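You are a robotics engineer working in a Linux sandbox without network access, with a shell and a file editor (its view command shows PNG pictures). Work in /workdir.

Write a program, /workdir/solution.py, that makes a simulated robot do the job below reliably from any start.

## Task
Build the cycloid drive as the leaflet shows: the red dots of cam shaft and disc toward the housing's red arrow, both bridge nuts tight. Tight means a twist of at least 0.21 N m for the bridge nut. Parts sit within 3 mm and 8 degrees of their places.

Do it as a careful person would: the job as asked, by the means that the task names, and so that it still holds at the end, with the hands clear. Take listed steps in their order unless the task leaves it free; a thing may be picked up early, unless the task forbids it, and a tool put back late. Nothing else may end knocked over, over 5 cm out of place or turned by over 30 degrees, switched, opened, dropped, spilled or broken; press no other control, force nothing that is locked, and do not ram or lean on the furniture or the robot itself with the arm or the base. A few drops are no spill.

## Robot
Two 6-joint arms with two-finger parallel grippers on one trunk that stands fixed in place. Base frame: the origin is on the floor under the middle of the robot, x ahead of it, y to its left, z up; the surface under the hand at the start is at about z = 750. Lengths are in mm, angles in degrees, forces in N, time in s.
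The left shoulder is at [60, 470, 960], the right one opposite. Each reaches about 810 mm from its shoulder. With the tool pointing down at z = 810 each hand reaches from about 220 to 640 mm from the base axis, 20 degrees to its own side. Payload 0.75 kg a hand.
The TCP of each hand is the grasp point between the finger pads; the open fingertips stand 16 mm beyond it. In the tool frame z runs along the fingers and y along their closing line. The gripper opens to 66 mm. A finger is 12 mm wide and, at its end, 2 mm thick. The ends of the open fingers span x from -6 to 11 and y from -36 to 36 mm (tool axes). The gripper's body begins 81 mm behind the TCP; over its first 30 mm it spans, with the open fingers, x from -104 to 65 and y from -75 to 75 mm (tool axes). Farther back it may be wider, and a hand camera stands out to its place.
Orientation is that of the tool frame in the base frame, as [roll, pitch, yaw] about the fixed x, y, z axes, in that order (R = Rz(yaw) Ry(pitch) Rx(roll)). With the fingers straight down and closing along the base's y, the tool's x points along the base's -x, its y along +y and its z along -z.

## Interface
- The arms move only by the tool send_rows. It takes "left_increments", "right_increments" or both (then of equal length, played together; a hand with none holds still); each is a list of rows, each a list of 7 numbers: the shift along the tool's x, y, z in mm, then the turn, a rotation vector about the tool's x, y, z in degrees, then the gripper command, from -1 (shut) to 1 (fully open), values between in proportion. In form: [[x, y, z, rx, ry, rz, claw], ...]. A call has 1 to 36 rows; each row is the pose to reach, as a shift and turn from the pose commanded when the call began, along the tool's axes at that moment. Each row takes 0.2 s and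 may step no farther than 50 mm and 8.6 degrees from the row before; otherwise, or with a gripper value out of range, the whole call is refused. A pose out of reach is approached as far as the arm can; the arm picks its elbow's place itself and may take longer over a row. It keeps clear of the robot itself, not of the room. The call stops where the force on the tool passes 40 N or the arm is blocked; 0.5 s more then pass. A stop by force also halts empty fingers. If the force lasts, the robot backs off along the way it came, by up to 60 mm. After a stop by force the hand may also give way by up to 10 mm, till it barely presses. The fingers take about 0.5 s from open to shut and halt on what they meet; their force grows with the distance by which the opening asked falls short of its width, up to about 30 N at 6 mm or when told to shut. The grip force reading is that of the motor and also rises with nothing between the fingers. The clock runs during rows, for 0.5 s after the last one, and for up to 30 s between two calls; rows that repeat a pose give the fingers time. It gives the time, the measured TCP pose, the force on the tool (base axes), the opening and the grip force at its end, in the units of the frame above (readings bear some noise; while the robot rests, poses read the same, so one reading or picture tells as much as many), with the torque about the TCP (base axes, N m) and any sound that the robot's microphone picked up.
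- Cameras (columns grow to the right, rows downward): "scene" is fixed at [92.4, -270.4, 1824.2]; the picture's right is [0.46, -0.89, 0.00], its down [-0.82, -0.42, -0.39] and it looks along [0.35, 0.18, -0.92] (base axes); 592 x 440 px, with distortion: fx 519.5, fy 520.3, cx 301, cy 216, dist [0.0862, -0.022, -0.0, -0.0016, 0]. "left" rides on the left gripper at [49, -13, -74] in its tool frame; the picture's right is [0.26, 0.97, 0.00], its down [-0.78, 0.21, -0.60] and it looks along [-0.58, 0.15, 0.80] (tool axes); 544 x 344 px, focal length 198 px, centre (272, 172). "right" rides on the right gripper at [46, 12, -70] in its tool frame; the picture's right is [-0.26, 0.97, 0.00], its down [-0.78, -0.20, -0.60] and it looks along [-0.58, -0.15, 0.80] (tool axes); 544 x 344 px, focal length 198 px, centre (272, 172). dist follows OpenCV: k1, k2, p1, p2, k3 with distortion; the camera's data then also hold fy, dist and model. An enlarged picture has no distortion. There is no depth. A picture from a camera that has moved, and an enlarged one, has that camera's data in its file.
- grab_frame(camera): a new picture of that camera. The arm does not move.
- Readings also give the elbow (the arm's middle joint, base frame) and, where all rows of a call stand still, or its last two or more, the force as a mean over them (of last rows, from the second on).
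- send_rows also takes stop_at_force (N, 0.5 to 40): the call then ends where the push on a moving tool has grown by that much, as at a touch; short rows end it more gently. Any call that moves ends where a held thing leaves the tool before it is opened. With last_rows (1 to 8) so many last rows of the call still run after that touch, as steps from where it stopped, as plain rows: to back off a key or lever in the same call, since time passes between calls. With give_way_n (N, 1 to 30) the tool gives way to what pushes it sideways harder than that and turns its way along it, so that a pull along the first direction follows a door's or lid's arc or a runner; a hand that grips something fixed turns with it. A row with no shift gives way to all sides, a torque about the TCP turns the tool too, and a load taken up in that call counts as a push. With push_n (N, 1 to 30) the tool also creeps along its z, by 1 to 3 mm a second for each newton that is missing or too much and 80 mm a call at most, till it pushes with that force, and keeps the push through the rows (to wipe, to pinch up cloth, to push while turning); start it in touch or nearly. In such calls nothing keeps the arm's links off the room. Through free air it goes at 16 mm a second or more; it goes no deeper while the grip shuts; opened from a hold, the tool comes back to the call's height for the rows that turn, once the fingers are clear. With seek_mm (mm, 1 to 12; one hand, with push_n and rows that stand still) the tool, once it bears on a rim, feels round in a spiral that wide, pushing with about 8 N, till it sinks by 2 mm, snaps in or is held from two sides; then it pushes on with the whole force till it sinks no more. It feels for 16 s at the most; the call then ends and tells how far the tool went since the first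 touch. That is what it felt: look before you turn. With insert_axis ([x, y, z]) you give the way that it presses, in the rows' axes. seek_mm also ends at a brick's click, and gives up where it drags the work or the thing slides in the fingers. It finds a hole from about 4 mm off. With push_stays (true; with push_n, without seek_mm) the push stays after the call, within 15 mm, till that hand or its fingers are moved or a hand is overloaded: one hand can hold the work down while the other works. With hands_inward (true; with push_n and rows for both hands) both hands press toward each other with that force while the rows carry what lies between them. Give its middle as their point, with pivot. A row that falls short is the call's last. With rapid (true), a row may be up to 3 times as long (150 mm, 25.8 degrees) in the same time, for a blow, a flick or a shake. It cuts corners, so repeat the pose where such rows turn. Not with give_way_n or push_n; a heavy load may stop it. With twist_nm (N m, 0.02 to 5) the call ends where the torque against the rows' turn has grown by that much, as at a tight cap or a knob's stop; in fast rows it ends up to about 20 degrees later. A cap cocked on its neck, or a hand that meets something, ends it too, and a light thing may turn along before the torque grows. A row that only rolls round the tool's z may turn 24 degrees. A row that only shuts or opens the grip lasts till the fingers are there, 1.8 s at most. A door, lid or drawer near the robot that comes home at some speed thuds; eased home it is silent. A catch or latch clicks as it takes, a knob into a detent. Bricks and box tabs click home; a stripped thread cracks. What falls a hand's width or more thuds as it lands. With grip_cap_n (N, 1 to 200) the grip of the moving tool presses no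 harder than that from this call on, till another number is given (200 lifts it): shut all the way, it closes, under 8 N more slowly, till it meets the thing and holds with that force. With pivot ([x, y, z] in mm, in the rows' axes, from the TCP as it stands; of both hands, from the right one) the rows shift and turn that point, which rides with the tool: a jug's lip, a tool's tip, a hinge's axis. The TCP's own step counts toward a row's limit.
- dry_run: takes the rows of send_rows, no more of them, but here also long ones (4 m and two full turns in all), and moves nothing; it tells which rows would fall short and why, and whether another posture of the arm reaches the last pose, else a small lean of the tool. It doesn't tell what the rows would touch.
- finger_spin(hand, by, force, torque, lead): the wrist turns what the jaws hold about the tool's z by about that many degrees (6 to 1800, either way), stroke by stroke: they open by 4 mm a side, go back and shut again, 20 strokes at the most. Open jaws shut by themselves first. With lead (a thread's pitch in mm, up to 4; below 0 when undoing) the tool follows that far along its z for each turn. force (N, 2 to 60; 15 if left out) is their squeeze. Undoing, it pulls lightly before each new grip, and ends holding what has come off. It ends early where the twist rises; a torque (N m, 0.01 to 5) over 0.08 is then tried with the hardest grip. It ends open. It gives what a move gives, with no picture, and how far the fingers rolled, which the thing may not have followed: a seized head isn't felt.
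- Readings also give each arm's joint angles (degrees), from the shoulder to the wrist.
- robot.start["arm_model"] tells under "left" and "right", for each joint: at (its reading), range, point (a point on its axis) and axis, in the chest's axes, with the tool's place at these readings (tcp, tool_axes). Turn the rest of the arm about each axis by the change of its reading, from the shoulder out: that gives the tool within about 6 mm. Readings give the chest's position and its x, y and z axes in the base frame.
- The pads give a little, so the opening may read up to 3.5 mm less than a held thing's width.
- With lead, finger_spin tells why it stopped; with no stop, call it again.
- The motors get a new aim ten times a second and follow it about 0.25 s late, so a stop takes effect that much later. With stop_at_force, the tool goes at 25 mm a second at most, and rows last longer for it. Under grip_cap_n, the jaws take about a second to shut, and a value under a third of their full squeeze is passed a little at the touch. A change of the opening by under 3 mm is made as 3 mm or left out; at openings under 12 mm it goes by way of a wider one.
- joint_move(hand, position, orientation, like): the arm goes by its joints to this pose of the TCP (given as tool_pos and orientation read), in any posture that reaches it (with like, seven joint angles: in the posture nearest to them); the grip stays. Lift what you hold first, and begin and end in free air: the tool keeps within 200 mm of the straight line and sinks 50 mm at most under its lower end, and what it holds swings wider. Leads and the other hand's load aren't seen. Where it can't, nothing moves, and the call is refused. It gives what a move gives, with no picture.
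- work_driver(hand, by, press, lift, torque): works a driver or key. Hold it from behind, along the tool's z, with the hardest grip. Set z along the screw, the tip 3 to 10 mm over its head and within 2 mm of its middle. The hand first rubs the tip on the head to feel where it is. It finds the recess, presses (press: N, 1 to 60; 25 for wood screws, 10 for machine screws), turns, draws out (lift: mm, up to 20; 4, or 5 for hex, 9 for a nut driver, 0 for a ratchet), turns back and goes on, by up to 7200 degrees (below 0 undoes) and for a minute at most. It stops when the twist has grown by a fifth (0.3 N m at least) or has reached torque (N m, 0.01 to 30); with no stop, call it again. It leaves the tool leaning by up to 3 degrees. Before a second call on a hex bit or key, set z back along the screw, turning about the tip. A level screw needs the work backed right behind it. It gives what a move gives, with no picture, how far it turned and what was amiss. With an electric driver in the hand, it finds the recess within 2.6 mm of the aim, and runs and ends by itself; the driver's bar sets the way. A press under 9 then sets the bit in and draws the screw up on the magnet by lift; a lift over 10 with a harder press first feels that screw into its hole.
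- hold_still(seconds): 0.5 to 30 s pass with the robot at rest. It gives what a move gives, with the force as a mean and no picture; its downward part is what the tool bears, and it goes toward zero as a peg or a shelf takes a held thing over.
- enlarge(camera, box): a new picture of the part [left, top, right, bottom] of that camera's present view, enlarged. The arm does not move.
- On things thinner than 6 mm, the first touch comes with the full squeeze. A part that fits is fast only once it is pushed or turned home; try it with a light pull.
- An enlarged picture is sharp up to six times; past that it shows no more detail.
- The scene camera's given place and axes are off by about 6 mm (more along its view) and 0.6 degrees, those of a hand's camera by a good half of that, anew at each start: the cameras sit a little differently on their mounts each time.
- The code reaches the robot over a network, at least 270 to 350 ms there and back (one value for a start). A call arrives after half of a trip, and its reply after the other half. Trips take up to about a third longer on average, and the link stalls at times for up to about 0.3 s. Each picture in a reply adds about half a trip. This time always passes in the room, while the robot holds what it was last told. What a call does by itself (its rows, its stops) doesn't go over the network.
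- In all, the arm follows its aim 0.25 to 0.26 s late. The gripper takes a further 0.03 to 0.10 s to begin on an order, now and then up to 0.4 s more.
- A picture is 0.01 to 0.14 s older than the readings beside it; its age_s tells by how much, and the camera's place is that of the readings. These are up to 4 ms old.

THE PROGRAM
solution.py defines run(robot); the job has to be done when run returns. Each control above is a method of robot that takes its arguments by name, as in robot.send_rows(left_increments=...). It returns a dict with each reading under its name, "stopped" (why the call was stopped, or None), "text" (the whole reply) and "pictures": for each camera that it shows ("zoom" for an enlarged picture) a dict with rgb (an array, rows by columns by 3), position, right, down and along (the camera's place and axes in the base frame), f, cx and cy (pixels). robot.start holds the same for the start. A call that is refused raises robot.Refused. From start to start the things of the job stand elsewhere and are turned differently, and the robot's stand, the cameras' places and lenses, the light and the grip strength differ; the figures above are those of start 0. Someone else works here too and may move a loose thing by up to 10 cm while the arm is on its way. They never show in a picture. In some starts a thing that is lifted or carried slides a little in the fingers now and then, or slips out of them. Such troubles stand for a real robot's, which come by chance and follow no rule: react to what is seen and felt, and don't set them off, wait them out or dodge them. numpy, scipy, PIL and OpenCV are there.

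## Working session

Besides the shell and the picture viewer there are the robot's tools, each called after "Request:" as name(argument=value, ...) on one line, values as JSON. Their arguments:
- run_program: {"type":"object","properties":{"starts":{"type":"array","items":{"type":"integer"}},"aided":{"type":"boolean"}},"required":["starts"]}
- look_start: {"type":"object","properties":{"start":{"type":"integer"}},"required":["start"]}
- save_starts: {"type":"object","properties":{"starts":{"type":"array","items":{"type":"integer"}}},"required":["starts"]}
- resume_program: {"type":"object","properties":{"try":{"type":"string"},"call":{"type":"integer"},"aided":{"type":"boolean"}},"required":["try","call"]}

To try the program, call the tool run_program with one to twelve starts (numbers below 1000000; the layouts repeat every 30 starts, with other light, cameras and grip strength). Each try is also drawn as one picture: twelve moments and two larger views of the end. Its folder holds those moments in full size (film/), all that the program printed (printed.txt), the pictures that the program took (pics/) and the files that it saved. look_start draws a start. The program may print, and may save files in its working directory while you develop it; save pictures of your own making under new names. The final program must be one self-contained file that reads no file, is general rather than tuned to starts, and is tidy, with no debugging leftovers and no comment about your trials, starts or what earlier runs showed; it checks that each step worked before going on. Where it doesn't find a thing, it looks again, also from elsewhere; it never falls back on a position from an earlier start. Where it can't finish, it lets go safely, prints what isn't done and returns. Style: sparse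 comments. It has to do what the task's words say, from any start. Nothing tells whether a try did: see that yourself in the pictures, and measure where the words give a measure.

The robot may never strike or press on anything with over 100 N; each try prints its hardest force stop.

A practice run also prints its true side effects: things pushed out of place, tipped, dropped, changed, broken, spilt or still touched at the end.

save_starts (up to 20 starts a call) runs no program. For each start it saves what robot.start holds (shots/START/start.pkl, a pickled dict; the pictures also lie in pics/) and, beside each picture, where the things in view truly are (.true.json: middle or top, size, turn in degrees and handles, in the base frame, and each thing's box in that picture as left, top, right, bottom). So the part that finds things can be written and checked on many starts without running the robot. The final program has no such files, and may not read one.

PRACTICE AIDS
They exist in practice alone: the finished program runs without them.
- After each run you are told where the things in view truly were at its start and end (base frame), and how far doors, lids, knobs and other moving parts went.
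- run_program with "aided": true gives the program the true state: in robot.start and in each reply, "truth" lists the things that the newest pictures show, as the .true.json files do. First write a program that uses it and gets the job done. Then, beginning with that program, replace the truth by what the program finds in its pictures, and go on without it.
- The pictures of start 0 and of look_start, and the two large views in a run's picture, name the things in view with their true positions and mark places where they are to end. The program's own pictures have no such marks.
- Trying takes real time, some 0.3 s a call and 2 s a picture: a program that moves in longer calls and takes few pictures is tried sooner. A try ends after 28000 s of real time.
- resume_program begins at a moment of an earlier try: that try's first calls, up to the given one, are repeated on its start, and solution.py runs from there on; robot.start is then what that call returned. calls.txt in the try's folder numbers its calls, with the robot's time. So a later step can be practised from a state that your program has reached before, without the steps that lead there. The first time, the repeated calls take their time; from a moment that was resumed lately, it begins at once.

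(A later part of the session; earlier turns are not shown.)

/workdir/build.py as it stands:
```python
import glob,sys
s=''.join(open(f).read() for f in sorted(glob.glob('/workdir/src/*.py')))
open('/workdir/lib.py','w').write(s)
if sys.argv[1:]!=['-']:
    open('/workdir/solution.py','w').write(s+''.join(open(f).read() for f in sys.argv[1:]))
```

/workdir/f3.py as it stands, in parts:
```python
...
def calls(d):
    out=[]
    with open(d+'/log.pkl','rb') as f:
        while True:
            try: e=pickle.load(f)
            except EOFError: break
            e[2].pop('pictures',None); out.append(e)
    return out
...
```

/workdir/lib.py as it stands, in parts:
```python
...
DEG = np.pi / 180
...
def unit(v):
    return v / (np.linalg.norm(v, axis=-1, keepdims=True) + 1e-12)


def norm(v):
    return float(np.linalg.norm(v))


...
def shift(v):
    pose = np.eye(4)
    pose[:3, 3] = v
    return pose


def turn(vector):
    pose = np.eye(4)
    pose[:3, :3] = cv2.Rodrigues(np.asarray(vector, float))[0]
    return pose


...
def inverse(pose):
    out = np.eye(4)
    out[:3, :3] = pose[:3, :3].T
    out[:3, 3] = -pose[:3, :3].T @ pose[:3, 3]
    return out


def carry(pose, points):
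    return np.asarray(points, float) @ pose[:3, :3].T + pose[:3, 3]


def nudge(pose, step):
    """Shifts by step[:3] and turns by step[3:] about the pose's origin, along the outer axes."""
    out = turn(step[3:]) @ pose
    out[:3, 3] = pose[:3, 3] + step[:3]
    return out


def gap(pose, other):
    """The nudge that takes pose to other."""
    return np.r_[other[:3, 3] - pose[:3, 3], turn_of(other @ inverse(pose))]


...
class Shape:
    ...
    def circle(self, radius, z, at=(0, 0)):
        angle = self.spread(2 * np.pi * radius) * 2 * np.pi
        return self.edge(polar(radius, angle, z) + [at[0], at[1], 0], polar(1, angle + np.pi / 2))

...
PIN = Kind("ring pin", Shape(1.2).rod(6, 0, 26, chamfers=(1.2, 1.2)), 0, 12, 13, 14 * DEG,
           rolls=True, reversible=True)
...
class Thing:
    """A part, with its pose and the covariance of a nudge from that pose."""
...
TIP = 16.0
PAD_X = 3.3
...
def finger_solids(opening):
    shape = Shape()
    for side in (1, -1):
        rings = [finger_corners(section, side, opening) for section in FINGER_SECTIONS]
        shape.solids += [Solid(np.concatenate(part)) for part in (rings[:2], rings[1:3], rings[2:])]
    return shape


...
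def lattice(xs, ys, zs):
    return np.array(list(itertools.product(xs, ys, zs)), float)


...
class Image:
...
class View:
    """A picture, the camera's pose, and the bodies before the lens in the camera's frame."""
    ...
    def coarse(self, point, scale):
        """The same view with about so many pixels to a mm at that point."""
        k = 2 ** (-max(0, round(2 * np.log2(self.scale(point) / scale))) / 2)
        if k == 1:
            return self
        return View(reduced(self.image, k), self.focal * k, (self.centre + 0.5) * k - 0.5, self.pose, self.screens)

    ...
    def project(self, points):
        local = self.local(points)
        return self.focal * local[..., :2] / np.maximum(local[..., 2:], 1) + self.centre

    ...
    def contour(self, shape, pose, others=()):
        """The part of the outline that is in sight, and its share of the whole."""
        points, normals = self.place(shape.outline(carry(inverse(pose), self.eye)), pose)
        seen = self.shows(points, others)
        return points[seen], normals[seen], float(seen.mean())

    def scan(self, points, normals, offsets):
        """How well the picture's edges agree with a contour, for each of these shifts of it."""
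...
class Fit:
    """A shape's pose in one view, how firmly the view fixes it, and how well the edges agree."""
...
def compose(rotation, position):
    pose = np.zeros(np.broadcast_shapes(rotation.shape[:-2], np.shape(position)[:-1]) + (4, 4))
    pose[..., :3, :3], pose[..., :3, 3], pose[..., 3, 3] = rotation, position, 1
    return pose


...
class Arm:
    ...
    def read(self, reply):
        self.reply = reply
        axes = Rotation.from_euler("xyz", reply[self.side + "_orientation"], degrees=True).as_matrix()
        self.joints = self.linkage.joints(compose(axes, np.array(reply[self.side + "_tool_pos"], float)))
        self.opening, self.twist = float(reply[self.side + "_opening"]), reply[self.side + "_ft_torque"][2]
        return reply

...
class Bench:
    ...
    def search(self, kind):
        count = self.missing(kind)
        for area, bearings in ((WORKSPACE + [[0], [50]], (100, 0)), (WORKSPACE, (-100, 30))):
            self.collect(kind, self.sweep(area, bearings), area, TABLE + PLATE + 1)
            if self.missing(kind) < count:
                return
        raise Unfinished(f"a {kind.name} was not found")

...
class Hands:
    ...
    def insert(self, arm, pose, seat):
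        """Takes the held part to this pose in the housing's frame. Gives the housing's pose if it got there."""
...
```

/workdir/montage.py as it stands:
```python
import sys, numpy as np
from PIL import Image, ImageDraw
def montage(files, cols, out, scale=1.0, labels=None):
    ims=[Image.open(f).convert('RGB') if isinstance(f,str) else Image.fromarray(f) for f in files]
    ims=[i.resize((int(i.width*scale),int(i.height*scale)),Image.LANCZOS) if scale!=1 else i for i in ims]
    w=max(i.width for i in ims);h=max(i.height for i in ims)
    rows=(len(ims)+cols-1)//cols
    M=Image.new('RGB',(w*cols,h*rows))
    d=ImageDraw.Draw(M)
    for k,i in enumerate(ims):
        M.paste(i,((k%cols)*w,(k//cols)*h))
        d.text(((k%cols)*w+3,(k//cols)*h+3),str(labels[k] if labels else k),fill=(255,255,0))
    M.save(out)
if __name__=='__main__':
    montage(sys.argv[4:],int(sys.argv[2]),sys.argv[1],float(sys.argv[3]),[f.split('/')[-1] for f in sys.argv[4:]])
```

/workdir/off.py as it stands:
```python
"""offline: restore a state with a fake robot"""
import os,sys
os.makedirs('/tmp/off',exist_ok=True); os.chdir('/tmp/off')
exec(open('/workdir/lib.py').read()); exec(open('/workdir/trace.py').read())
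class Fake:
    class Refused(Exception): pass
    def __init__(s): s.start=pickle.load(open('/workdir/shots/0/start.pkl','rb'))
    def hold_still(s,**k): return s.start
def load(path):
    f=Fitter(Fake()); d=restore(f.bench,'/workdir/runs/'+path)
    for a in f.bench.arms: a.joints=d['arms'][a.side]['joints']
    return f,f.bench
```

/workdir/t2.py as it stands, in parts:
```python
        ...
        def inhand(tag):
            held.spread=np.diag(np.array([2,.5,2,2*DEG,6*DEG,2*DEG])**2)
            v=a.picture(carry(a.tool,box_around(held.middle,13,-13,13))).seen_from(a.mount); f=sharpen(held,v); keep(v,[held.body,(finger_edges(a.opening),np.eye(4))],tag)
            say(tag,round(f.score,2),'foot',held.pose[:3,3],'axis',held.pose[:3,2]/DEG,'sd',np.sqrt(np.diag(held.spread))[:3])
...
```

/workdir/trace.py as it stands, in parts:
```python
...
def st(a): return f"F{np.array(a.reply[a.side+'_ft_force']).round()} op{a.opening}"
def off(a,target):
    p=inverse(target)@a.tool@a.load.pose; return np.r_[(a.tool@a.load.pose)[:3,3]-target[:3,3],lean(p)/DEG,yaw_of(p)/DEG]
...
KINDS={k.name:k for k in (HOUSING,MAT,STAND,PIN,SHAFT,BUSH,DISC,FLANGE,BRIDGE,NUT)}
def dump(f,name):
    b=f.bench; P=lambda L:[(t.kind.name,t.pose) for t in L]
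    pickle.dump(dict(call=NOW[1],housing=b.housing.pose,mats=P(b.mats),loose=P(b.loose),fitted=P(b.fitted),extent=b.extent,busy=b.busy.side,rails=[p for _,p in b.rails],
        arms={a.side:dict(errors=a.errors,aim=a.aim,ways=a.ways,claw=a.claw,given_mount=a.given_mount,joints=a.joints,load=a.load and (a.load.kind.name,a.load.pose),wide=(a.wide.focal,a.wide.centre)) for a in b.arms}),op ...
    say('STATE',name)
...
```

```bash
cd /workdir && a=runs/024_start10; b=runs/024_start5; python3 montage.py v/m.png 3 0.8 $a/k017* $a/k020* $a/k022* $b/k033* $b/k034* $b/k039* $b/k040* $b/k042* runs/024_start9/$(grep "#174   see inspect" runs/024_start9/trace.txt | tail -1 | sed 's/.* k\([0-9]*\) .*/\1/' | xargs printf "k%03d")_inspect.jpg; cat src/30_view.py
```

```text
# ---------------------------------------------------------------- pictures

def sample(image, uv):
    uv = np.ascontiguousarray(uv, np.float32)
    flat = uv.reshape(-1, 2)
    padded = np.zeros(((len(flat) // 256 + 1) * 256, 2), np.float32)
    padded[:len(flat)] = flat
    out = cv2.remap(image, padded.reshape(-1, 256, 2), None, cv2.INTER_LINEAR)
    return out.reshape((len(padded),) + image.shape[2:])[:len(flat)].reshape(uv.shape[:-1] + image.shape[2:])


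class Image:
    def __init__(self, rgb):
        self.rgb = rgb


@functools.lru_cache(maxsize=8)
def reduced(image, factor):
    return Image(cv2.resize(image.rgb.astype(np.float32), None, fx=factor, fy=factor, interpolation=cv2.INTER_AREA))


@functools.lru_cache(maxsize=10)
def edge_maps(image):
    """The squared gradient as size and doubled direction, its noise level, and the clear directions."""
    smooth = cv2.GaussianBlur(np.sqrt(image.rgb.astype(np.float32) + 4), (0, 0), 1.0)
    gx = cv2.Scharr(smooth, cv2.CV_32F, 1, 0, scale=1 / 32)
    gy = cv2.Scharr(smooth, cv2.CV_32F, 0, 1, scale=1 / 32)
    ones = np.ones((1, 3), np.float32)
    xx, yy, xy = (cv2.transform(a * b, ones) for a, b in ((gx, gx), (gy, gy), (gx, gy)))
    field = cv2.merge([xx + yy, xx - yy, 2 * xy])
    grain = float(np.median(field[::3, ::3, 0])) + 2e-4
    return field, grain, field[..., 1:] / (field[..., :1] + 6 * grain)


def doubled(normals):
    return np.stack([normals[..., 0] ** 2 - normals[..., 1] ** 2, 2 * normals[..., 0] * normals[..., 1]], -1)


class View:
    """A picture, the camera's pose, and the bodies before the lens in the camera's frame."""

    def __init__(self, image, focal, centre, pose, screens=(), arm=None):
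        self.image, self.rgb, self.size = image, image.rgb, np.array(image.rgb.shape[1::-1])
        self.focal, self.centre, self.pose, self.screens = focal, np.asarray(centre, float), pose, list(screens)
        self.arm, self.joints = arm, arm and arm.joints

    @property
    def eye(self):
        return self.pose[:3, 3]

    def seen_from(self, pose):
        other = copy.copy(self)
        other.pose = pose
        return other

    def coarse(self, point, scale):
        """The same view with about so many pixels to a mm at that point."""
        k = 2 ** (-max(0, round(2 * np.log2(self.scale(point) / scale))) / 2)
        if k == 1:
            return self
        return View(reduced(self.image, k), self.focal * k, (self.centre + 0.5) * k - 0.5, self.pose, self.screens)

    def local(self, points):
        return (points - self.eye) @ self.pose[:3, :3]

    def project(self, points):
        local = self.local(points)
        return self.focal * local[..., :2] / np.maximum(local[..., 2:], 1) + self.centre

    def rays(self, uv):
        flat = (np.asarray(uv, float) - self.centre) / self.focal
        return np.concatenate([flat, np.ones(flat.shape[:-1] + (1,))], -1) @ self.pose[:3, :3].T

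    def on_level(self, uv, z):
        rays = self.rays(uv)
        return self.eye + rays * ((z - self.eye[2]) / np.minimum(rays[..., 2:], -1e-3))

    def scale(self, point):
        return self.focal / max(self.local(point)[2], 1)

    def shows(self, points, others=(), border=3):
        uv = self.project(points)
        seen = ((uv > border) & (uv < self.size - 1 - border)).all(1) & (self.local(points)[:, 2] > 20)
        bodies = [(shape, self.pose @ pose, 0.8) for shape, pose in self.screens]
        for shape, pose, margin in bodies + [(shape, pose, 0.3) for shape, pose in others]:
            if seen.any():
                back = inverse(pose)
                seen[seen] = ~shape.hides(carry(back, points[seen]), carry(back, self.eye), margin)
        return seen

    def place(self, outline, pose):
        """An outline's points in the room, and their normals in the picture."""
        points, tangents = carry(pose, outline[0]), outline[1] @ pose[:3, :3].T
        along = self.project(points + 0.1 * tangents) - self.project(points)
        return points, unit(along[:, ::-1] * [1, -1])

    def contour(self, shape, pose, others=()):
        """The part of the outline that is in sight, and its share of the whole."""
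        points, normals = self.place(shape.outline(carry(inverse(pose), self.eye)), pose)
        seen = self.shows(points, others)
        return points[seen], normals[seen], float(seen.mean())

    def scan(self, points, normals, offsets):
        """How well the picture's edges agree with a contour, for each of these shifts of it."""
        local = self.local(points).astype(np.float32)
        moves = (offsets @ self.pose[:3, :3]).astype(np.float32)
        x, y, z = (moves[:, k, None] + local[:, k] for k in range(3))
        zoom = np.float32(self.focal) / np.maximum(z, 1)
        u, v = x * zoom + np.float32(self.centre[0]), y * zoom + np.float32(self.centre[1])
        flow = cv2.remap(edge_maps(self.image)[2], u, v, cv2.INTER_LINEAR)
        return flow.reshape(len(moves), -1) @ doubled(normals).astype(np.float32).ravel() / len(points)

    def edges(self, uv, normals, span):
        """How far along each normal the picture has an edge, and how clear that edge is."""
        steps = np.arange(-np.ceil(span) - 1, np.ceil(span) + 1.1, 0.5)
        field, grain, _ = edge_maps(self.image)
        field = sample(field, uv[:, None] + steps[:, None] * normals[:, None])
        across = (field[..., 1:] * doubled(normals)[:, None]).sum(-1)
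        size = np.sqrt(np.maximum(field[..., 0] + across, 0) / 2)
        clear = np.maximum(across, 0) / (field[..., 0] + 12 * grain)
        peak = (size[:, 2:-2] >= size[:, 1:-3]) & (size[:, 2:-2] >= size[:, 3:-1])
        merit = peak * clear[:, 2:-2] * size[:, 2:-2] ** 0.4 * np.exp(-0.7 * (steps[2:-2] / span) ** 2)
        row, best = np.arange(len(uv)), merit.argmax(1) + 2
        before, at, after = size[row, best - 2], size[row, best], size[row, best + 2]
        fine = np.clip(0.5 * (before - after) / np.minimum(before - 2 * at + after, -1e-9), -0.7, 0.7)
        return steps[best] + fine, clear[row, best] * (merit.max(1) > 0)

    def slopes(self, points, normals, origin):
        """How each edge point moves along its normal with a nudge about origin."""
        local = self.local(points)
        inner = np.c_[normals, -(normals * local[:, :2]).sum(1) / local[:, 2]] * self.focal / local[:, 2:]
        outer = inner @ self.pose[:3, :3].T
        return np.c_[outer, np.cross(points - origin, outer)]

    def likely(self, kind, points):
        """Whether the picture around each point has the edges and the colour for such a part."""
        def share(sign, window):
            size = max(3, int(window * self.scale(points.mean(0))))
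            return sample(cv2.blur(sign.astype(np.float32), (size, size)), self.project(points))

        r, g, b = cv2.split(self.rgb.astype(np.float32))
        good = share(np.linalg.norm(edge_maps(self.image)[2], axis=2) > 0.6, min(kind.span, 60)) > 0.12
        if kind.stain == "dark":
            around = cv2.medianBlur(g.astype(np.uint8), int(35 * self.scale(points.mean(0))) * 2 + 1)
            good &= share(g < 0.7 * around, 18) > 0.35
        elif kind.stain:
            good &= share(r > 1.5 * b + 4 if kind.stain == "warm" else b > 1.45 * r + 4, kind.radius * 1.5) > 0.25
        return good

    def redness(self, points, others=()):
        """For the points in sight, whether each is red."""
        r, g, b = sample(self.rgb.astype(np.float32), self.project(points[self.shows(points, others)])).T
        return (r > 1.6 * g + 5) & (g < 1.35 * b + 10)


# ---------------------------------------------------------------- fitting shapes to pictures

class Fit:
    """A shape's pose in one view, how firmly the view fixes it, and how well the edges agree."""

    def __init__(self, view, shape, pose, prior, firmness, others=(), spans=(1.6, 0.9, 0.5, 0.3)):
        self.view, self.pose, self.score, self.share = view, pose, 0.0, 0.0
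        self.firmness, self.pull = np.zeros((6, 6)), np.zeros(6)
        for span in spans:
            points, normals, self.share = view.contour(shape, self.pose, others)
            if len(points) < 12:
                self.score = 0.0
                return
            span = max(2.0, span * view.scale(points.mean(0)))
            offsets, clear = view.edges(view.project(points), normals, span)
            slopes = view.slopes(points, normals, self.pose[:3, 3])
            back, step = firmness @ gap(self.pose, prior), np.zeros(6)
            for soft in (1.0, 0.6, 0.4, 0.3):
                weight = clear / (1 + ((offsets - slopes @ step) / (soft * span)) ** 2)
                self.firmness = slopes.T @ (slopes * weight[:, None])
                step = np.linalg.solve(self.firmness + firmness, slopes.T @ (weight * offsets) + back)
            misses = offsets - slopes @ step
            self.pull = slopes.T @ (weight * misses)
            self.pose = nudge(self.pose, step)
            self.score = float((np.sqrt(clear) * np.exp(-0.5 * (misses / (0.5 * span)) ** 2)).mean())

    def softened(self, slack):
        """Firmness and pull, given that the camera's own pose is known only so well."""
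        ease = np.linalg.inv(np.eye(6) + self.firmness * slack ** 2)
        firmness = ease @ self.firmness
        return (firmness + firmness.T) / 2, ease @ self.pull


def grid(reach, step, axes=(X, Y)):
    line = np.arange(-round(reach / step), round(reach / step) + 1) * step
    a, b = (v.ravel() for v in np.meshgrid(line, line))
    return a[:, None] * axes[0] + b[:, None] * axes[1]


def match(view, shape, poses, offsets, step, others=(), keep=3):
    """The best of these poses, each moved by its best offset."""
    found = []
    for pose in poses:
        small = view.coarse(pose[:3, 3], 1.8 / step)
        points, normals, share = small.contour(shape, pose, others)
        if len(points) >= 12:
            thin = slice(None, None, len(points) // 120 + 1)
            scores = small.scan(points[thin], normals[thin], offsets)
            found.append((float(scores.max()) * min(1.0, 2 * share), shift(offsets[scores.argmax()]) @ pose))
    return sorted(found, key=lambda item: -item[0])[:keep]
```

View /workdir/v/m.png

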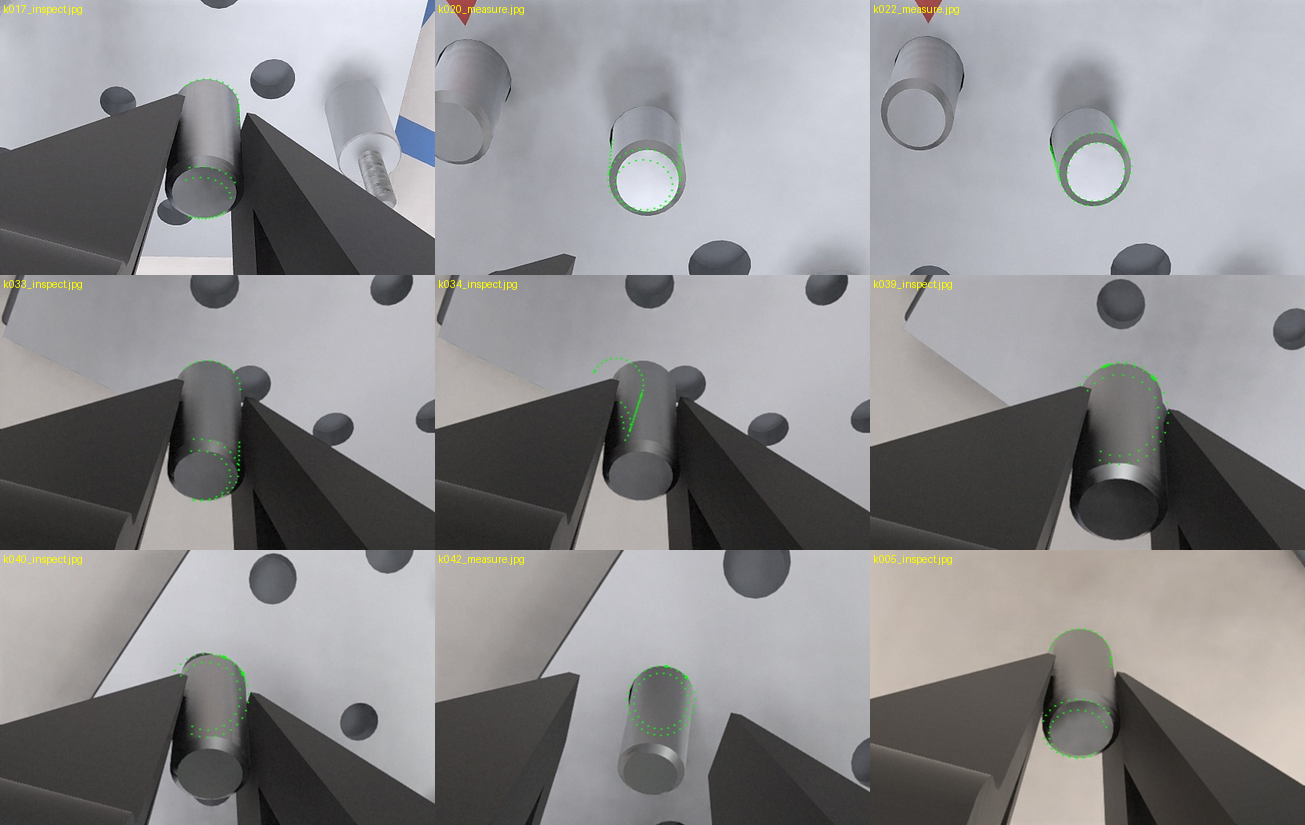

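```bash
cd /workdir; cat src/48_find.py; ls runs/024_start5/pics | head -4; ls runs/024_start5/pics | wc -l; cat runs/024_start5/pics/$(ls runs/024_start5/pics | grep zoom.json | sed -n 30p); sed -n '/^class Shape/,$p' src/10_geometry.py
```

```text
# ---------------------------------------------------------------- finding things

WORKSPACE = np.array([(190.0, -620.0), (650.0, 520.0)])


def ground_points(low, high, step):
    return lattice(np.arange(low[0], high[0], step), np.arange(low[1], high[1], step), (TABLE,))


def search_mats(views):
    """The two dark squares on the light table, from all views laid together."""
    step, low = 3.0, WORKSPACE[0] - 60
    points = ground_points(low, WORKSPACE[1] + 60, step) + Z * MAT_HEIGHT
    total, count = np.zeros(len(points)), np.zeros(len(points))
    for view in views:
        seen = view.shows(points)
        total[seen] += np.log(sample(view.rgb, view.project(points[seen])).mean(1) + 10)
        count[seen] += 1
    size = (len(np.unique(points[:, 0])), -1)
    light = np.where(count > 0, total / np.maximum(count, 1), np.nan).reshape(size).astype(np.float32)
    along = np.linspace(-0.45, 0.45, 16) * MAT_SIDE
    best, yaws = np.zeros(light.shape), np.zeros(light.shape)
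    margin = int(MAT_SIDE / step)
    padded = np.pad(light, margin, constant_values=np.nan)

    def moved(offset):
        i, j = np.rint(offset[:2] / step).astype(int) + margin
        return padded[i:i + light.shape[0], j:j + light.shape[1]]

    for yaw in np.arange(0, 90, 3) * DEG:
        score = 0
        for out, across in (polar(1, yaw + np.array([k, k + 1]) * np.pi / 2) for k in range(4)):
            for place in out * MAT_SIDE / 2 + along[:, None] * across:
                score += np.nan_to_num(np.clip(moved(place + 7 * out) - moved(place - 7 * out), -0.3, 0.3))
        yaws[score > best] = yaw
        best = np.maximum(best, score)
    mats, best = [], best.ravel() / (0.3 * 4 * len(along))
    while len(mats) < 2 and best.max() > 0.4:
        at = points[best.argmax()] * [1, 1, 0] + Z * TABLE
        mats.append(Thing(MAT, standing(at, yaws.ravel()[best.argmax()])))
        best[np.linalg.norm(points - at, axis=1) < MAT_SIDE] = 0
    return mats


def sharpen(thing, view, others=(), reach=5.0, slack=(0.2, 0.1 * DEG), turns=((0, 0, 0),), least=0.4):
    """Corrects the thing's pose by one more view, and gives the fit."""
    slack, middle = np.repeat(slack, 3), thing.middle
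    view = view.coarse(middle, thing.kind.detail)
    step = max(0.8, reach / 12, 1.0 / view.scale(middle))
    starts = [shift(middle) @ turn(vector) @ shift(-middle) @ thing.pose for vector in turns]
    found = match(view, thing.shape, starts, grid(reach, step, view.pose[:3, :2].T), step, others, keep=2)
    room = np.linalg.inv(thing.spread + np.diag(slack ** 2))
    spans = np.array([1.6, 0.9, 0.5, 0.3]) * max(1.0, step / 1.2) ** np.array([1, 1, 0.5, 0])
    fits = [Fit(view, thing.shape, pose, thing.pose, room, others, spans) for _, pose in found or [(0, thing.pose)]]
    fit = max(fits, key=lambda item: item.score)
    if fit.score > least:
        firmness, pull = fit.softened(slack)
        thing.learn(firmness, firmness @ gap(thing.pose, fit.pose) + pull)
    return fit


@functools.lru_cache(maxsize=None)
def rests(kind, step):
    """The ways in which such a part may rest, with its middle over the origin."""
    def yaws(arc, radius):
        count = int(arc * radius / (2.5 * step)) + 1
        return [turn(Z * arc * k / count) for k in range(count)]

    poses = yaws(kind.period, {SHAFT: ECCENTRIC, FLANGE: 0}.get(kind, kind.radius))
    if kind.rolls:
        poses += [yaw @ turn(Y * np.pi / 2) @ turn(Z * roll * np.pi / 2)
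                  for yaw in yaws(np.pi * (2 - kind.reversible), kind.span / 2.5)
                  for roll in ((-1, 0, 1) if kind.period else (0,))]
    if kind is BUSH:
        poses += [yaw @ turn(Y * 24 * DEG) for yaw in yaws(2 * np.pi, 5)]
    poses = [pose @ shift(-kind.middle) for pose in poses]
    return np.array([shift(-Z * carry(pose, kind.corners)[:, 2].min()) @ pose for pose in poses])


@functools.lru_cache(maxsize=2000)
def rough_outline(shape, way):
    points, tangents = shape.outline(250 * unit(np.array(way)))
    thin = slice(None, None, len(points) // 60 + 1)
    return points[thin], tangents[thin]


def candidates(kind, view, ground, step, count):
    """The likeliest poses of such a part on these points of the ground, by one view."""
    inner = Z * min(kind.height / 2, 14)
    points = ground[view.shows(ground + inner, border=8)]
    if len(points):
        points = points[view.coarse(points.mean(0), 1.8 / step).likely(kind, points + inner)]
    tiles = (points[:, :2] // max(64, kind.span)) @ [1, 100]
    poses, found = rests(kind, step), []
    for tile in np.unique(tiles):
        places = points[tiles == tile]
        centre = places.mean(0)
        small, scores = view.coarse(centre, 1.8 / step), np.zeros((len(poses), len(places)))
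        for row, pose in zip(scores, shift(centre) @ poses):
            way = tuple(np.rint(6 * unit((view.eye - pose[:3, 3]) @ pose[:3, :3])))
            row[:] = small.scan(*small.place(rough_outline(kind.shape, way), pose), places - centre)
        best = scores.max(0)
        while best.max() > 0.22:
            k = best.argmax()
            found.append((best[k], shift(places[k]) @ poses[scores[:, k].argmax()]))
            best[np.linalg.norm(places - places[k], axis=1) < min(kind.span / 2, 20)] = 0
    return sorted(found, key=lambda item: -item[0])[:count]


def clash(thing, other):
    """Whether two things would fill the same room."""
    def inside(a, b):
        points = carry(inverse(b.pose) @ a.pose, np.r_[0.6 * a.kind.corners + 0.4 * a.kind.middle, [a.kind.middle]])
        return any(solid.distance(points).min() < -0.5 for solid in b.shape.solids)

    near = norm(thing.middle - other.middle) < (thing.kind.span + other.kind.span) / 2
    return near and (inside(thing, other) or inside(other, thing))


def search_parts(kind, count, views, ground, known, area, ceiling):
    """Up to so many parts of a kind that several views agree on, best first."""
    step = float(np.clip(kind.span / 28, 1.8, 3.5))
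    points = ground_points(*area, step)
    points[:, 2] = ground.height(points)
    points = points[points[:, 2] < ceiling] + Z * RAILS * (kind is BRIDGE)
    others = [thing.body for thing in known]
    guesses = [(score, pose, view) for view in views
               for score, pose in candidates(kind, view, points, step, count + 2)]
    tried, found = [], []
    for _, pose, first in sorted(guesses, key=lambda item: -item[0]):
        thing = Thing(kind, pose, 2.5, 8 * DEG)
        if any(clash(thing, other) for other in known + [t for t in found if t.score > 0.6]):
            continue
        if sum(norm(thing.middle - middle) < 6 for middle in tried) > 1 or len(tried) > 6 + 3 * count:
            continue
        tried.append(thing.middle)
        scores = []
        for view in [first] + sorted((v for v in views if v is not first), key=lambda v: -v.scale(thing.middle)):
            if len(scores) < 4 and view.shows(thing.corners[::5], others).mean() > 0.6:
                scores.append(sharpen(thing, view, others, 4 if scores else 2, (1.0, 0.3 * DEG)).score)
        thing.score = np.mean((sorted(scores)[::-1] + [0.3, 0.3])[:max(2, len(scores) - 1)])
        found.append(thing)
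    chosen = []
    for thing in sorted(found, key=lambda t: -t.score):
        if not any(clash(thing, other) for other in known + chosen):
            chosen.append(thing)
    return chosen


def variants(thing):
    """The thing, and copies in the poses that it could be mistaken for."""
    axis, turns = thing.pose[:3, 2], [np.zeros(3)]
    if len(thing.kind.marks):
        turns += [axis * k * np.pi / 4 for k in range(1, 8)]
    if thing.kind is BUSH:
        turns += list(polar(14 * DEG, np.arange(6) * np.pi / 3))
    copies = [Thing(thing.kind, thing.pose, 3.0, 8 * DEG) for _ in turns]
    for other, vector in zip(copies, turns):
        other.turn_by(vector)
    return copies


def scrutinise(thing, views, others):
    """Settles the thing's pose by close views, and tells how well they agree with it."""
    rated = []
    for other in variants(thing):
        fits = [sharpen(other, view, others, 7, (0.8, 0.3 * DEG)) for view in views]
        score = np.mean([fit.score for fit in fits])
        red = [v for fit in fits for v in fit.view.redness(carry(fit.pose, thing.kind.marks), [(thing.shape, fit.pose)])]
        rated.append((score + 0.2 * np.mean(red + [0]), score, other.pose))
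    _, score, thing.pose = max(rated, key=lambda item: item[0])
    return score


def align_flange(flange, views, others):
    """Turns the flange's pose to where low views show its pins."""
    pins, spins, total = flange_pins(), np.arange(0, 90, 0.5) * DEG, 0
    for view in views:
        seen = Thing(FLANGE, flange.pose, 2.0, 0.5 * DEG)
        pose = sharpen(seen, view, others).pose
        small, plate = view.coarse(seen.middle, 2.0), Shape().rod(36, 17.3, 22.3)
        outlines = [small.contour(pins, pose @ turn(Z * spin), others + [(plate, pose)]) for spin in spins]
        total += np.array([len(points) and len(points) * small.scan(points, normals, np.zeros((1, 3)))[0]
                           for points, normals, _ in outlines])
    flange.pose = flange.pose @ turn(Z * spins[np.argmax(total)])
    return total


def settle(thing, ground):
    """Puts the thing's pose squarely on the ground that it is nearest to."""
    kind, axis = thing.kind, thing.pose[:3, 2]
    levels = np.r_[ground.height(thing.corners), ground.height(thing.corners, 3)]
    upright = abs(axis[2]) > 0.7
    tip = np.cross(axis, unit(axis * (Z if upright else 1 - Z)))
    if norm(tip) < (12 if np.ptp(levels) < 1 else 4) * DEG and (upright or kind is not SHAFT):
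        thing.turn_by(tip)
    if kind is BRIDGE:
        levels = np.r_[levels, levels + RAILS]
    rises = levels - thing.corners[:, 2].min()
    rise = rises[np.abs(rises).argmin()]
    thing.pose = shift(Z * rise * (abs(rise) < 5)) @ thing.pose
000_left.json
000_left.png
000_right.json
000_right.png
520
{"position": [369.6, 498.6, 998.4], "right": [-0.3946, -0.9061, 0.1526], "down": [-0.897, 0.4159, 0.1499], "along": [-0.1993, -0.0778, -0.9768], "f": 338.4, "cx": 254.9, "cy": 294.2, "age_s": 0.033}class Shape:
    """The edges that a thing shows and the solids that it is made of."""

    def __init__(self, step=1.5):
        self.step = step
        self.points = np.zeros((0, 3))
        self.tangents = np.zeros((0, 3))
        self.rods = []
        self.solids = []

    def edge(self, points, tangents):
        self.points = np.r_[self.points, points]
        self.tangents = np.r_[self.tangents, np.broadcast_to(unit(tangents), points.shape)]
        return self

    def spread(self, length):
        count = max(2, int(length / self.step + 0.37))
        return (np.arange(count) + 0.5) / count

    def line(self, a, b):
        a, b = np.asarray(a, float), np.asarray(b, float)
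        return self.edge(a + self.spread(norm(b - a))[:, None] * (b - a), b - a)

    def polygon(self, corners):
        for a, b in zip(corners, np.roll(corners, -1, 0)):
            self.line(a, b)
        return self

    def circle(self, radius, z, at=(0, 0)):
        angle = self.spread(2 * np.pi * radius) * 2 * np.pi
        return self.edge(polar(radius, angle, z) + [at[0], at[1], 0], polar(1, angle + np.pi / 2))

    def rod(self, radius, low, high, at=(0, 0), chamfers=(0, 0), rims=(True, True)):
        rings = []
        for z, way, chamfer, rim in zip((low, high), (1, -1), chamfers, rims):
            for r, h in sorted({(radius - chamfer, z), (radius, z + way * chamfer)}):
                rings.append(polar(r, np.arange(24) * np.pi / 12, h) + [at[0], at[1], 0])
                if rim:
                    self.circle(r, h, at)
        self.rods.append((radius, low + chamfers[0], high - chamfers[1], np.array([at[0], at[1], 0.0])))
        self.solids.append(Solid(np.concatenate(rings)))
        return self

    def slab(self, x, y, low, high):
        self.solids.append(block((-x, -y, low), (x, y, high)))
        return self.polygon(np.array([(x, y, high), (-x, y, high), (-x, -y, high), (x, -y, high)]))

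    def hides(self, points, eye, margin):
        hidden = np.zeros(len(points), bool)
        for solid in self.solids:
            hidden |= solid.hides(points, eye, margin)
        return hidden

    def outline(self, eye):
        """The edge points that face the eye, and their tangents."""
        points, tangents = [self.points], [self.tangents]
        for radius, low, high, at in self.rods:
            way = eye - at
            half = np.arccos(min(1.0, radius / (np.hypot(way[0], way[1]) + 1e-9)))
            z = low + self.spread(high - low) * (high - low)
            for side in (half, -half):
                points.append(polar(radius, heading(way) + side, z) + at)
                tangents.append(np.tile(Z, (len(z), 1)))
        points, tangents = np.concatenate(points), np.concatenate(tangents)
        front = ~self.hides(points, eye, -0.15)
        return points[front], tangents[front]
```

```bash
cd /workdir && python3 build.py - && cat > g1.py <<'EOF'
"""collect in-hand pictures with priors"""
exec(open('/workdir/off.py').read())
import re,glob,json
from PIL import Image as PI
def nums(s): return np.array([float(v) for v in s.split()])
def pic_index(run):
    idx={}; n=0
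    for l in open(run+'/calls.txt'):
        w=l.split()
        if w and w[0].isdigit() and w[-1] in('enlarge','grab_frame'): n+=1; idx[int(w[0])]=n
    return idx
if __name__=='__main__':
  cases=[]
  for run in sorted(glob.glob('/workdir/runs/024_*')):
    zooms=sorted(f for f in glob.glob(run+'/pics/*.png') if not f.split('/')[-1].startswith('000'))
    idx=pic_index(run); st=pickle.load(open(sorted(glob.glob(run+'/state_f*'))[0],'rb'))
    L=open(run+'/trace.txt').read().split('\n'); side=None; first=False
    for i,l in enumerate(L):
        m=re.search(r'  grip (left|right) (.*?) \[.*op([\d.]+)',l)
        if m: side,kind,op=m.group(1),m.group(2),float(m.group(3)); first=True; gl=l
        m=re.search(r'#(\d+)   see inspect .* k(\d+) sc ([\d.]+) .* d \[(.*)\]',l)
        if m and first:
            first=False; j=i
            while 'see inspect' in L[j+1]: j+=1
            m2=re.search(r'inspect (True|False) \[(.*?)\] \[(.*?)\]',L[j+1])
            if not m2: continue
            d=nums(re.search(r' d \[(.*)\]',L[j]).group(1))*U; K=KINDS[kind]
            p,ax=nums(m2.group(2)),unit(nums(m2.group(3)))
            x=unit(np.cross(Y,ax)); pose=compose(np.c_[x,np.cross(ax,x),ax],p-ax*K.level); prior=nudge(pose,-d)
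            f=zooms[idx[int(m.group(1))]-1]; c=json.load(open(f[:-3]+'json')); a=st['arms'][side]
            cases.append(dict(run=run[-7:],call=int(m.group(1)),kind=kind,op=op,prior=prior,old=pose,sc=float(m.group(3)),file=f,f=c['f'],c=(c['cx']-.5,c['cy']-.5),mount=nudge(a['given_mount'],a['errors'][12:]),lens=c,side=side))
  pickle.dump(cases,open('/workdir/inhand.pkl','wb'))
  from collections import Counter; print(Counter(c['kind'] for c in cases))
  P=[c for c in cases if c['kind']=='ring pin']
  D=np.array([np.r_[carry(c['old'],Z*13)-carry(c['prior'],Z*13),gap(c['prior'],c['old'])[3:]/DEG,c['sc']] for c in P])
  print(np.percentile(D,[0,10,25,50,75,90,100],axis=0))
EOF
python3 g1.py
```

```text
Counter({'ring pin': 85, 'bridge nut': 6, 'cam shaft': 4, 'bush': 4, 'lobed disc': 3, 'output flange': 2, 'bridge plate': 2})
[[-11.05  -3.16  -2.9   -7.58 -11.33  -7.83   0.47]
 [ -1.37  -0.29  -0.55  -0.39  -1.51  -0.16   0.71]
 [ -0.84  -0.12  -0.19  -0.17  -0.68  -0.07   0.76]
 [ -0.28   0.04   0.15   0.02  -0.15  -0.     0.81]
 [  0.02   0.16   0.44   0.33   0.17   0.06   0.85]
 [  0.34   0.2    1.03   0.97   0.33   0.16   0.88]
 [  1.91   1.33  26.2    3.46   6.41   0.51   0.94]]
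```

```bash
cd /workdir && cat > g2.py <<'EOF'
exec(open('/workdir/off.py').read())
from PIL import Image as PI
cases=pickle.load(open('/workdir/inhand.pkl','rb'))
def mkview(c,gapw=1.0):
    K=KINDS[c['kind']]
    return View(Image(np.array(PI.open(c['file']).convert('RGB'))),c['f'],c['c'],c['mount'],[(finger_solids(K.width+gapw),inverse(c['mount']))])
def fit_held(load,view,pen=0.025):
    kind,pad=load.kind,np.array([PAD_X,0,TIP-4])
    view=view.coarse(load.middle,kind.detail); small=view.coarse(load.middle,4.0)
    offsets=lattice(np.arange(-16,17)/2,(-0.4,0,0.4),np.arange(-10,29)/2)
    unlikely=((offsets/[1,0.4,0.8])**2).sum(1); found=[]
    for pitch in np.sinh(np.arange(-12,13)/4)*3*DEG:
        pose=shift(pad)@turn(Y*pitch)@shift(-pad)@load.pose
        points,normals,_=small.contour(kind.shape,pose)
        thin=slice(None,None,len(points)//120+1)
        scores=small.scan(points[thin],normals[thin],offsets)-pen*np.log1p(unlikely+(pitch/(1.5*DEG))**2)
        found.append((scores.max(),shift(offsets[scores.argmax()])@pose))
    firm=np.diag(np.array([0.4,0.3,0.3,1*DEG,1*DEG,2*DEG])**-2.)
    found=sorted(found,key=lambda i:-i[0])[:3]
    fits=[Fit(view,kind.shape,p,p,firm,(),(0.8,0.5,0.3)) for _,p in found]
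    k=int(np.argmax([f.score+s for f,(s,_) in zip(fits,found)]))
    return fits[k],found[k][0]
if __name__=='__main__':
  R=[]; t0=time.time(); ims=[]; labs=[]
  for c in cases:
    K=KINDS[c['kind']]; v=mkview(c); fit,s=fit_held(Thing(K,c['prior']),v)
    d=np.r_[carry(fit.pose,Z*K.level)-carry(c['prior'],Z*K.level),gap(c['prior'],fit.pose)[3:]/DEG]
    foot=fit.pose[:3,3]-c['old'][:3,3]
    r=[]
    for pert in (shift(np.array([0,0,-5.])),shift(np.array([3,0,-2.]))@shift(Z*12)@turn(Y*10*DEG)@shift(-Z*12)):
        f2,_=fit_held(Thing(K,pert@c['prior']),v); r.append(norm((f2.pose[:3,3]-fit.pose[:3,3])[:2]))
    if K is PIN: R.append(np.r_[d,fit.score,s,r])
    if K is not PIN or norm(foot)>1.2 or fit.score<0.65 or norm(d[:3])>1.5 or max(r)>1.2:
        print(c['run'],c['call'],K.name,d.round(1),'sc %.2f %.2f old %.2f'%(fit.score,s,c['sc']),foot.round(1),np.round(r,1))
        if K is PIN and (norm(foot)>1.2 or norm(d[:3])>1.5):
            im=np.clip(255*(v.rgb/230.)**.6,0,255).astype(np.uint8)
            for u in v.project(v.contour(K.shape,fit.pose)[0]): cv2.circle(im,tuple(int(round(a*16)) for a in u),8,(0,255,0),-1,cv2.LINE_AA,4)
            ims.append(im[40:320,150:400]); labs.append(f"{c['run']} {c['call']}")
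  print(np.percentile(R,[0,10,25,50,75,90,100],axis=0),(time.time()-t0)/len(cases)/3)
  sys.path.insert(0,'/workdir'); from montage import montage; montage(ims[:15],5,'/workdir/v/m.png',1,labs)
EOF
python3 g2.py
```

```text
_start1 164 ring pin [-0.2  0.  -0.2  0.8 -0.2  0.2] sc 0.66 0.59 old 0.75 [-0.1  0.   0.1] [2.  1.9]
_start1 251 ring pin [ 1.  -0.1  0.   1.8 -0.8  0.3] sc 0.71 0.62 old 0.80 [ 0.2 -0.1 -0.4] [0.2 1.7]
_start1 529 cam shaft [ 4.7 -0.3 -4.9  0.3  6.5  0.1] sc 0.38 0.24 old 0.47 [  6.3   1.1 -11.4] [0.  0.5]
start10 201 ring pin [-0.4 -0.3 -0.5 -0.1 -1.5  0. ] sc 0.82 0.65 old 0.62 [ 1.5 -0.6 -4.9] [0.3 0.3]
start10 277 ring pin [-0.1 -0.4  0.1  0.4 -0.3 -0.2] sc 0.78 0.63 old 0.85 [-0.  -0.1 -0.1] [0.2 1.6]
start10 342 ring pin [-0.6 -0.4 -0.4 -0.  -1.4 -0.1] sc 0.90 0.77 old 0.93 [-0.1 -0.3  0.1] [0.5 1.6]
start11 170 ring pin [  6.1   0.4   2.8  -0.3 -23.2  -0.3] sc 0.26 0.29 old 0.73 [1.  0.5 1.5] [0.8 5.1]Traceback (most recent call last):
  File "/workdir/g2.py", line 26, in <module>
    K=KINDS[c['kind']]; v=mkview(c); fit,s=fit_held(Thing(K,c['prior']),v)
                                           ~~~~~~~~^^^^^^^^^^^^^^^^^^^^^^^
  File "/workdir/g2.py", line 16, in fit_held
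    scores=small.scan(points[thin],normals[thin],offsets)-pen*np.log1p(unlikely+(pitch/(1.5*DEG))**2)
           ~~~~~~~~~~^^^^^^^^^^^^^^^^^^^^^^^^^^^^^^^^^^^^
  File "<string>", line 500, in scan
cv2.error: OpenCV(4.12.0) /io/opencv/modules/imgproc/src/imgwarp.cpp:1703: error: (-215:Assertion failed) !_map1.empty() in function 'remap'
```

```bash
cd /workdir && sed -i 's/        thin=slice(None,None,len(points)\/\/120+1)/        if len(points)<12: continue\n        thin=slice(None,None,len(points)\/\/120+1)/; s/    k=int(np.argmax/    if not fits: return Fit(view,kind.shape,load.pose,load.pose,firm),0\n    k=int(np.argmax/' g2.py && python3 g2.py | tail -n +7 | cut -c1-150
```

```text
start11 170 ring pin [  6.1   0.4   2.8  -0.3 -23.2  -0.3] sc 0.26 0.29 old 0.73 [1.  0.5 1.5] [0.8 5.1]
start11 189 ring pin [0. 0. 0. 0. 0. 0.] sc 0.00 0.00 old 0.76 [ 0.4  0.1 -0.1] [0.  5.5]
start11 210 ring pin [-1.4  0.4  8.6  0.2 14.2 -0.2] sc 0.47 0.53 old 0.80 [1.7 0.3 7.9] [1.7 3.2]
start11 232 ring pin [-2.5 -0.2  1.2 -0.3 -7.2 -0. ] sc 0.64 0.54 old 0.76 [-2.   0.1  1. ] [2.2 0. ]
start11 257 ring pin [-3.9  0.2 10.2  0.9  8.1 -1.3] sc 0.43 0.51 old 0.84 [-1.   0.2  8.5] [0.3 0.2]
start11 278 ring pin [-3.9  0.1 14.   0.3  8.7 -0.4] sc 0.30 0.43 old 0.83 [-1.8 -0.  13.3] [2.9 0.9]
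start11 295 ring pin [-3.9  0.6  5.9  1.1 28.9 -0.7] sc 0.56 0.44 old 0.88 [3.3 0.5 5.7] [1.  0.7]
start11 326 ring pin [ 1.5  0.8  3.  -0.1  3.4  0.1] sc 0.39 0.56 old 0.83 [1.7 0.9 2.5] [ 0.3 10.6]
start11 590 ring pin [ 5.5 -0.3  7.4  0.3 29.9  0.5] sc 0.33 0.10 old 0.88 [ 9.3 -0.2 11.3] [0.4 0.5]
start11 605 ring pin [ 5.6  0.   0.6  0.3 -3.8 -0.2] sc 0.15 0.03 old 0.79 [7.2 0.1 3.6] [5.1 5.4]
start11 632 cam shaft [-0.3 -0.1  0.5 -0.8 -1.4 -2.1] sc 0.29 0.21 old 0.73 [-1.3  0.2  2.2] [0.1 1.2]
start11 661 bush [-1.7  0.6 -0.6  0.1  0.2 -0.1] sc 0.10 -0.02 old 0.78 [-2.5  0.6  0.1] [1.3 3.4]
start11 707 lobed disc [-6.6 -0.3  9.5 -1.2 25.  -0.2] sc 0.23 0.06 old 0.85 [-0.2 -0.1  8.6] [6.9 9.5]
start11 737 output flange [ 0.4  0.2  1.9  0.  -7.2  0.1] sc 0.29 0.33 old 0.74 [-2.6  0.1  2.5] [1.2 0.2]
start11 766 bridge plate [ 6.9  0.1  6.3 -0.1 29.5 -0. ] sc 0.16 0.00 old 0.82 [ 7.3 -0.1  7.5] [15.7  2.3]
start11 791 bridge nut [ 8.4  0.2 -4.5 -0.6 -3.9 -0.1] sc 0.29 0.21 old 0.82 [ 8.   0.4 -4.8] [0.3 1.2]
start11 815 bridge nut [  5.9  -0.   13.4  -0.1 -17.8  -0. ] sc 0.35 0.37 old 0.85 [ 4.2  0.  12.9] [1.9 8.4]
start11 835 bridge nut [ 3.7 -0.9 -4.4 -0.9  8.2  0.5] sc 0.36 0.28 old 0.76 [ 4.6 -0.9 -4.4] [0.1 0.2]
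_start3 190 ring pin [ -4.6  -0.6  10.5  -0.7 -23.8  -0.8] sc 0.36 0.25 old 0.86 [-9.8 -0.2  8.3] [0.4 2.6]
_start3 212 ring pin [-6.   0.5  3.2  0.5 13.9 -0.4] sc 0.50 0.34 old 0.80 [-3.1  0.6  2. ] [0.2 1.1]
_start3 243 ring pin [ -9.7  -0.2  -5.8   0.3 -23.1   0.3] sc 0.16 0.28 old 0.76 [-15.4   0.1  -6.6] [ 2.2 16.3]
_start3 274 ring pin [-2.  -0.2  0.2  0.8 -2.  -0.3] sc 0.53 0.43 old 0.84 [-1.6 -0.2 -0.4] [0.9 3.7]
_start3 292 ring pin [  5.4   0.2  -3.7  -0.6 -29.6  -0.4] sc 0.18 0.09 old 0.85 [-0.8  0.5 -4.5] [3.5 8.8]
_start3 310 ring pin [  2.2   0.2  -4.4  -0.3 -31.7  -0.2] sc 0.25 0.19 old 0.81 [-5.1  0.5 -5. ] [ 1.7 14. ]
_start3 329 ring pin [  7.7  -0.5   4.8  -0.7 -31.2  -0.2] sc 0.38 0.43 old 0.81 [ 1.3 -0.1  5.4] [0.6 2.8]
_start3 347 ring pin [-0.  -0.   0.  -0.  -0.8  0.1] sc 0.08 -0.00 old 0.86 [ 0.3  0.1 -0.5] [0.1 5.3]
_start3 361 ring pin [  0.3   0.4  -4.8  -0.4 -29.8  -0.1] sc 0.35 0.20 old 0.90 [-6.4  0.6 -4.2] [0.5 1.6]
_start3 879 ring pin [ 0.6  0.2  0.   0.   0.  -0.5] sc 0.07 -0.00 old 0.77 [ 2.1  0.2 -0.4] [0.5 2.9]
_start3 1038 ring pin [ 5.9  0.5  1.4 -0.1 11.2 -0.3] sc 0.34 0.26 old 0.89 [7.5 0.8 3.3] [9.4 9.2]
_start3 1053 ring pin [  6.6   0.5  12.8  -0.2 -29.9  -0.1] sc 0.28 0.13 old 0.87 [ 0.4  0.7 12. ] [6.  7.7]
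_start3 1099 cam shaft [-0.5  0.3 -0.   0.2 -0.  -0.3] sc 0.06 -0.00 old 0.64 [-1.3  0.6  2. ] [ 1.1 11. ]
_start3 1129 bush [ 4.7 -0.5 -2.5 -0.2 -9.7 -0.5] sc 0.25 0.23 old 0.73 [ 2.7 -0.3 -2.8] [0.3 4.7]
_start3 1185 lobed disc [-0.5 -0.  -0.6  0.9 -0.5  0. ] sc 0.11 0.01 old 0.68 [-0.5 -0.1 -0.3] [1.1 5.6]
_start4 169 ring pin [-1.8  0.2  0.4 -0.4 -0.5 -0. ] sc 0.73 0.64 old 0.79 [-0.   0.1  0.1] [0.5 0.5]
_start4 342 cam shaft [-0.2  0.4 -1.   0.3 -0.3  0.6] sc 0.41 0.47 old 0.63 [-0.   0.3 -0.7] [1.1 1.5]
_start4 369 bush [-0.9  0.3 -0.1 -0.1  0.4  0.3] sc 0.80 0.90 old 0.88 [-0.   0.1  0. ] [0.  0.1]
_start4 387 bush [-0.9  0.3 -0.8 -0.2 -0.4 -0. ] sc 0.72 0.87 old 0.75 [-0.   0.1 -0. ] [0. 0.]
_start4 424 lobed disc [-0.8  0.2 -0.1  0.2 -1.1  0.5] sc 0.38 0.28 old 0.82 [-0.6 -0.   0.3] [0.1 6.1]
_start4 478 output flange [-0.4  0.2 -0.5 -0.1  0.1 -0. ] sc 0.74 0.81 old 0.73 [ 0.1  0.2 -0. ] [0.  0.1]
_start4 509 bridge plate [-0.5  0.2  0.2  0.1  0.5  0.3] sc 0.28 0.19 old 0.89 [-0.4 -0.1  0.8] [0.7 2. ]
_start4 535 bridge nut [-0.9  0.2  0.2  0.6  0.1  0. ] sc 0.71 0.64 old 0.75 [ 0.2  0.  -0.4] [1.8 1. ]
_start4 584 bridge nut [-2.7  0.3  0.2 -0.2 -2.6  0.4] sc 0.72 0.64 old 0.77 [-0.1  0.2  0.3] [1.8 1. ]
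_start4 603 bridge nut [-0.6  0.2 -0.2  0.4 -0.3 -0.2] sc 0.76 0.73 old 0.77 [-0.2 -0.   0.4] [0.2 0.2]
_start5 175 ring pin [-1.4  0.3  0.6  0.1  0.1  0. ] sc 0.74 0.66 old 0.75 [-0.1  0.1  0.3] [0. 0.]
_start5 216 ring pin [-0.2  0.1 -0.5 -0.   0.   0. ] sc 0.70 0.65 old 0.53 [ 1.6 -0.4 -5.2] [0.3 0.4]
_start5 282 ring pin [-1.8  0.3 -0.2 -0.4 -0.   0.2] sc 0.67 0.58 old 0.47 [ 11.7   1.9 -26.4] [0.  0.1]
_start6 249 ring pin [ 0.5  0.3 -0.3 -0.   0.4  0. ] sc 0.58 0.36 old 0.58 [-0.5  0.1  0.8] [0.4 0.8]
_start6 301 ring pin [-0.   0.   0.  -0.  -0.4  0.2] sc 0.64 0.59 old 0.71 [-0.   0.1  0. ] [0.  0.1]
_start6 316 ring pin [-1.1 -0.1  7.1  1.4 -1.4  0.1] sc 0.68 0.53 old 0.71 [-0.2 -0.1  0.3] [0.1 0.1]
_start6 389 ring pin [ 0.5  0.1 -2.  -0.   2.6 -0. ] sc 0.82 0.67 old 0.81 [-0.1 -0.   0.3] [0.1 0.1]
_start9 174 ring pin [0.2 0.2 0.4 0.1 0.2 0. ] sc 0.72 0.67 old 0.49 [ 1.7 -0.5 -5.9] [0. 0.]
[[ -9.7   -0.6   -5.76  -0.85 -31.71  -1.32   0.    -0.     0.     0.01]
 [ -1.81  -0.39  -0.46  -0.36  -5.84  -0.35   0.29   0.22   0.     0.03]
 [ -0.88  -0.06  -0.19  -0.17  -1.38  -0.2    0.58   0.53   0.02   0.06]
 [ -0.31   0.12   0.1    0.02  -0.23  -0.01   0.73   0.62   0.13   0.17]
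 [  0.17   0.25   0.62   0.35   0.13   0.07   0.78   0.67   0.45   1.05]
 [  1.33   0.32   4.18   0.89   2.71   0.24   0.82   0.71   1.71   5.22]
 [  7.73   0.76  14.     2.48  29.89   0.62   0.9    0.84   9.43  16.32]] 0.11593228016259537
```

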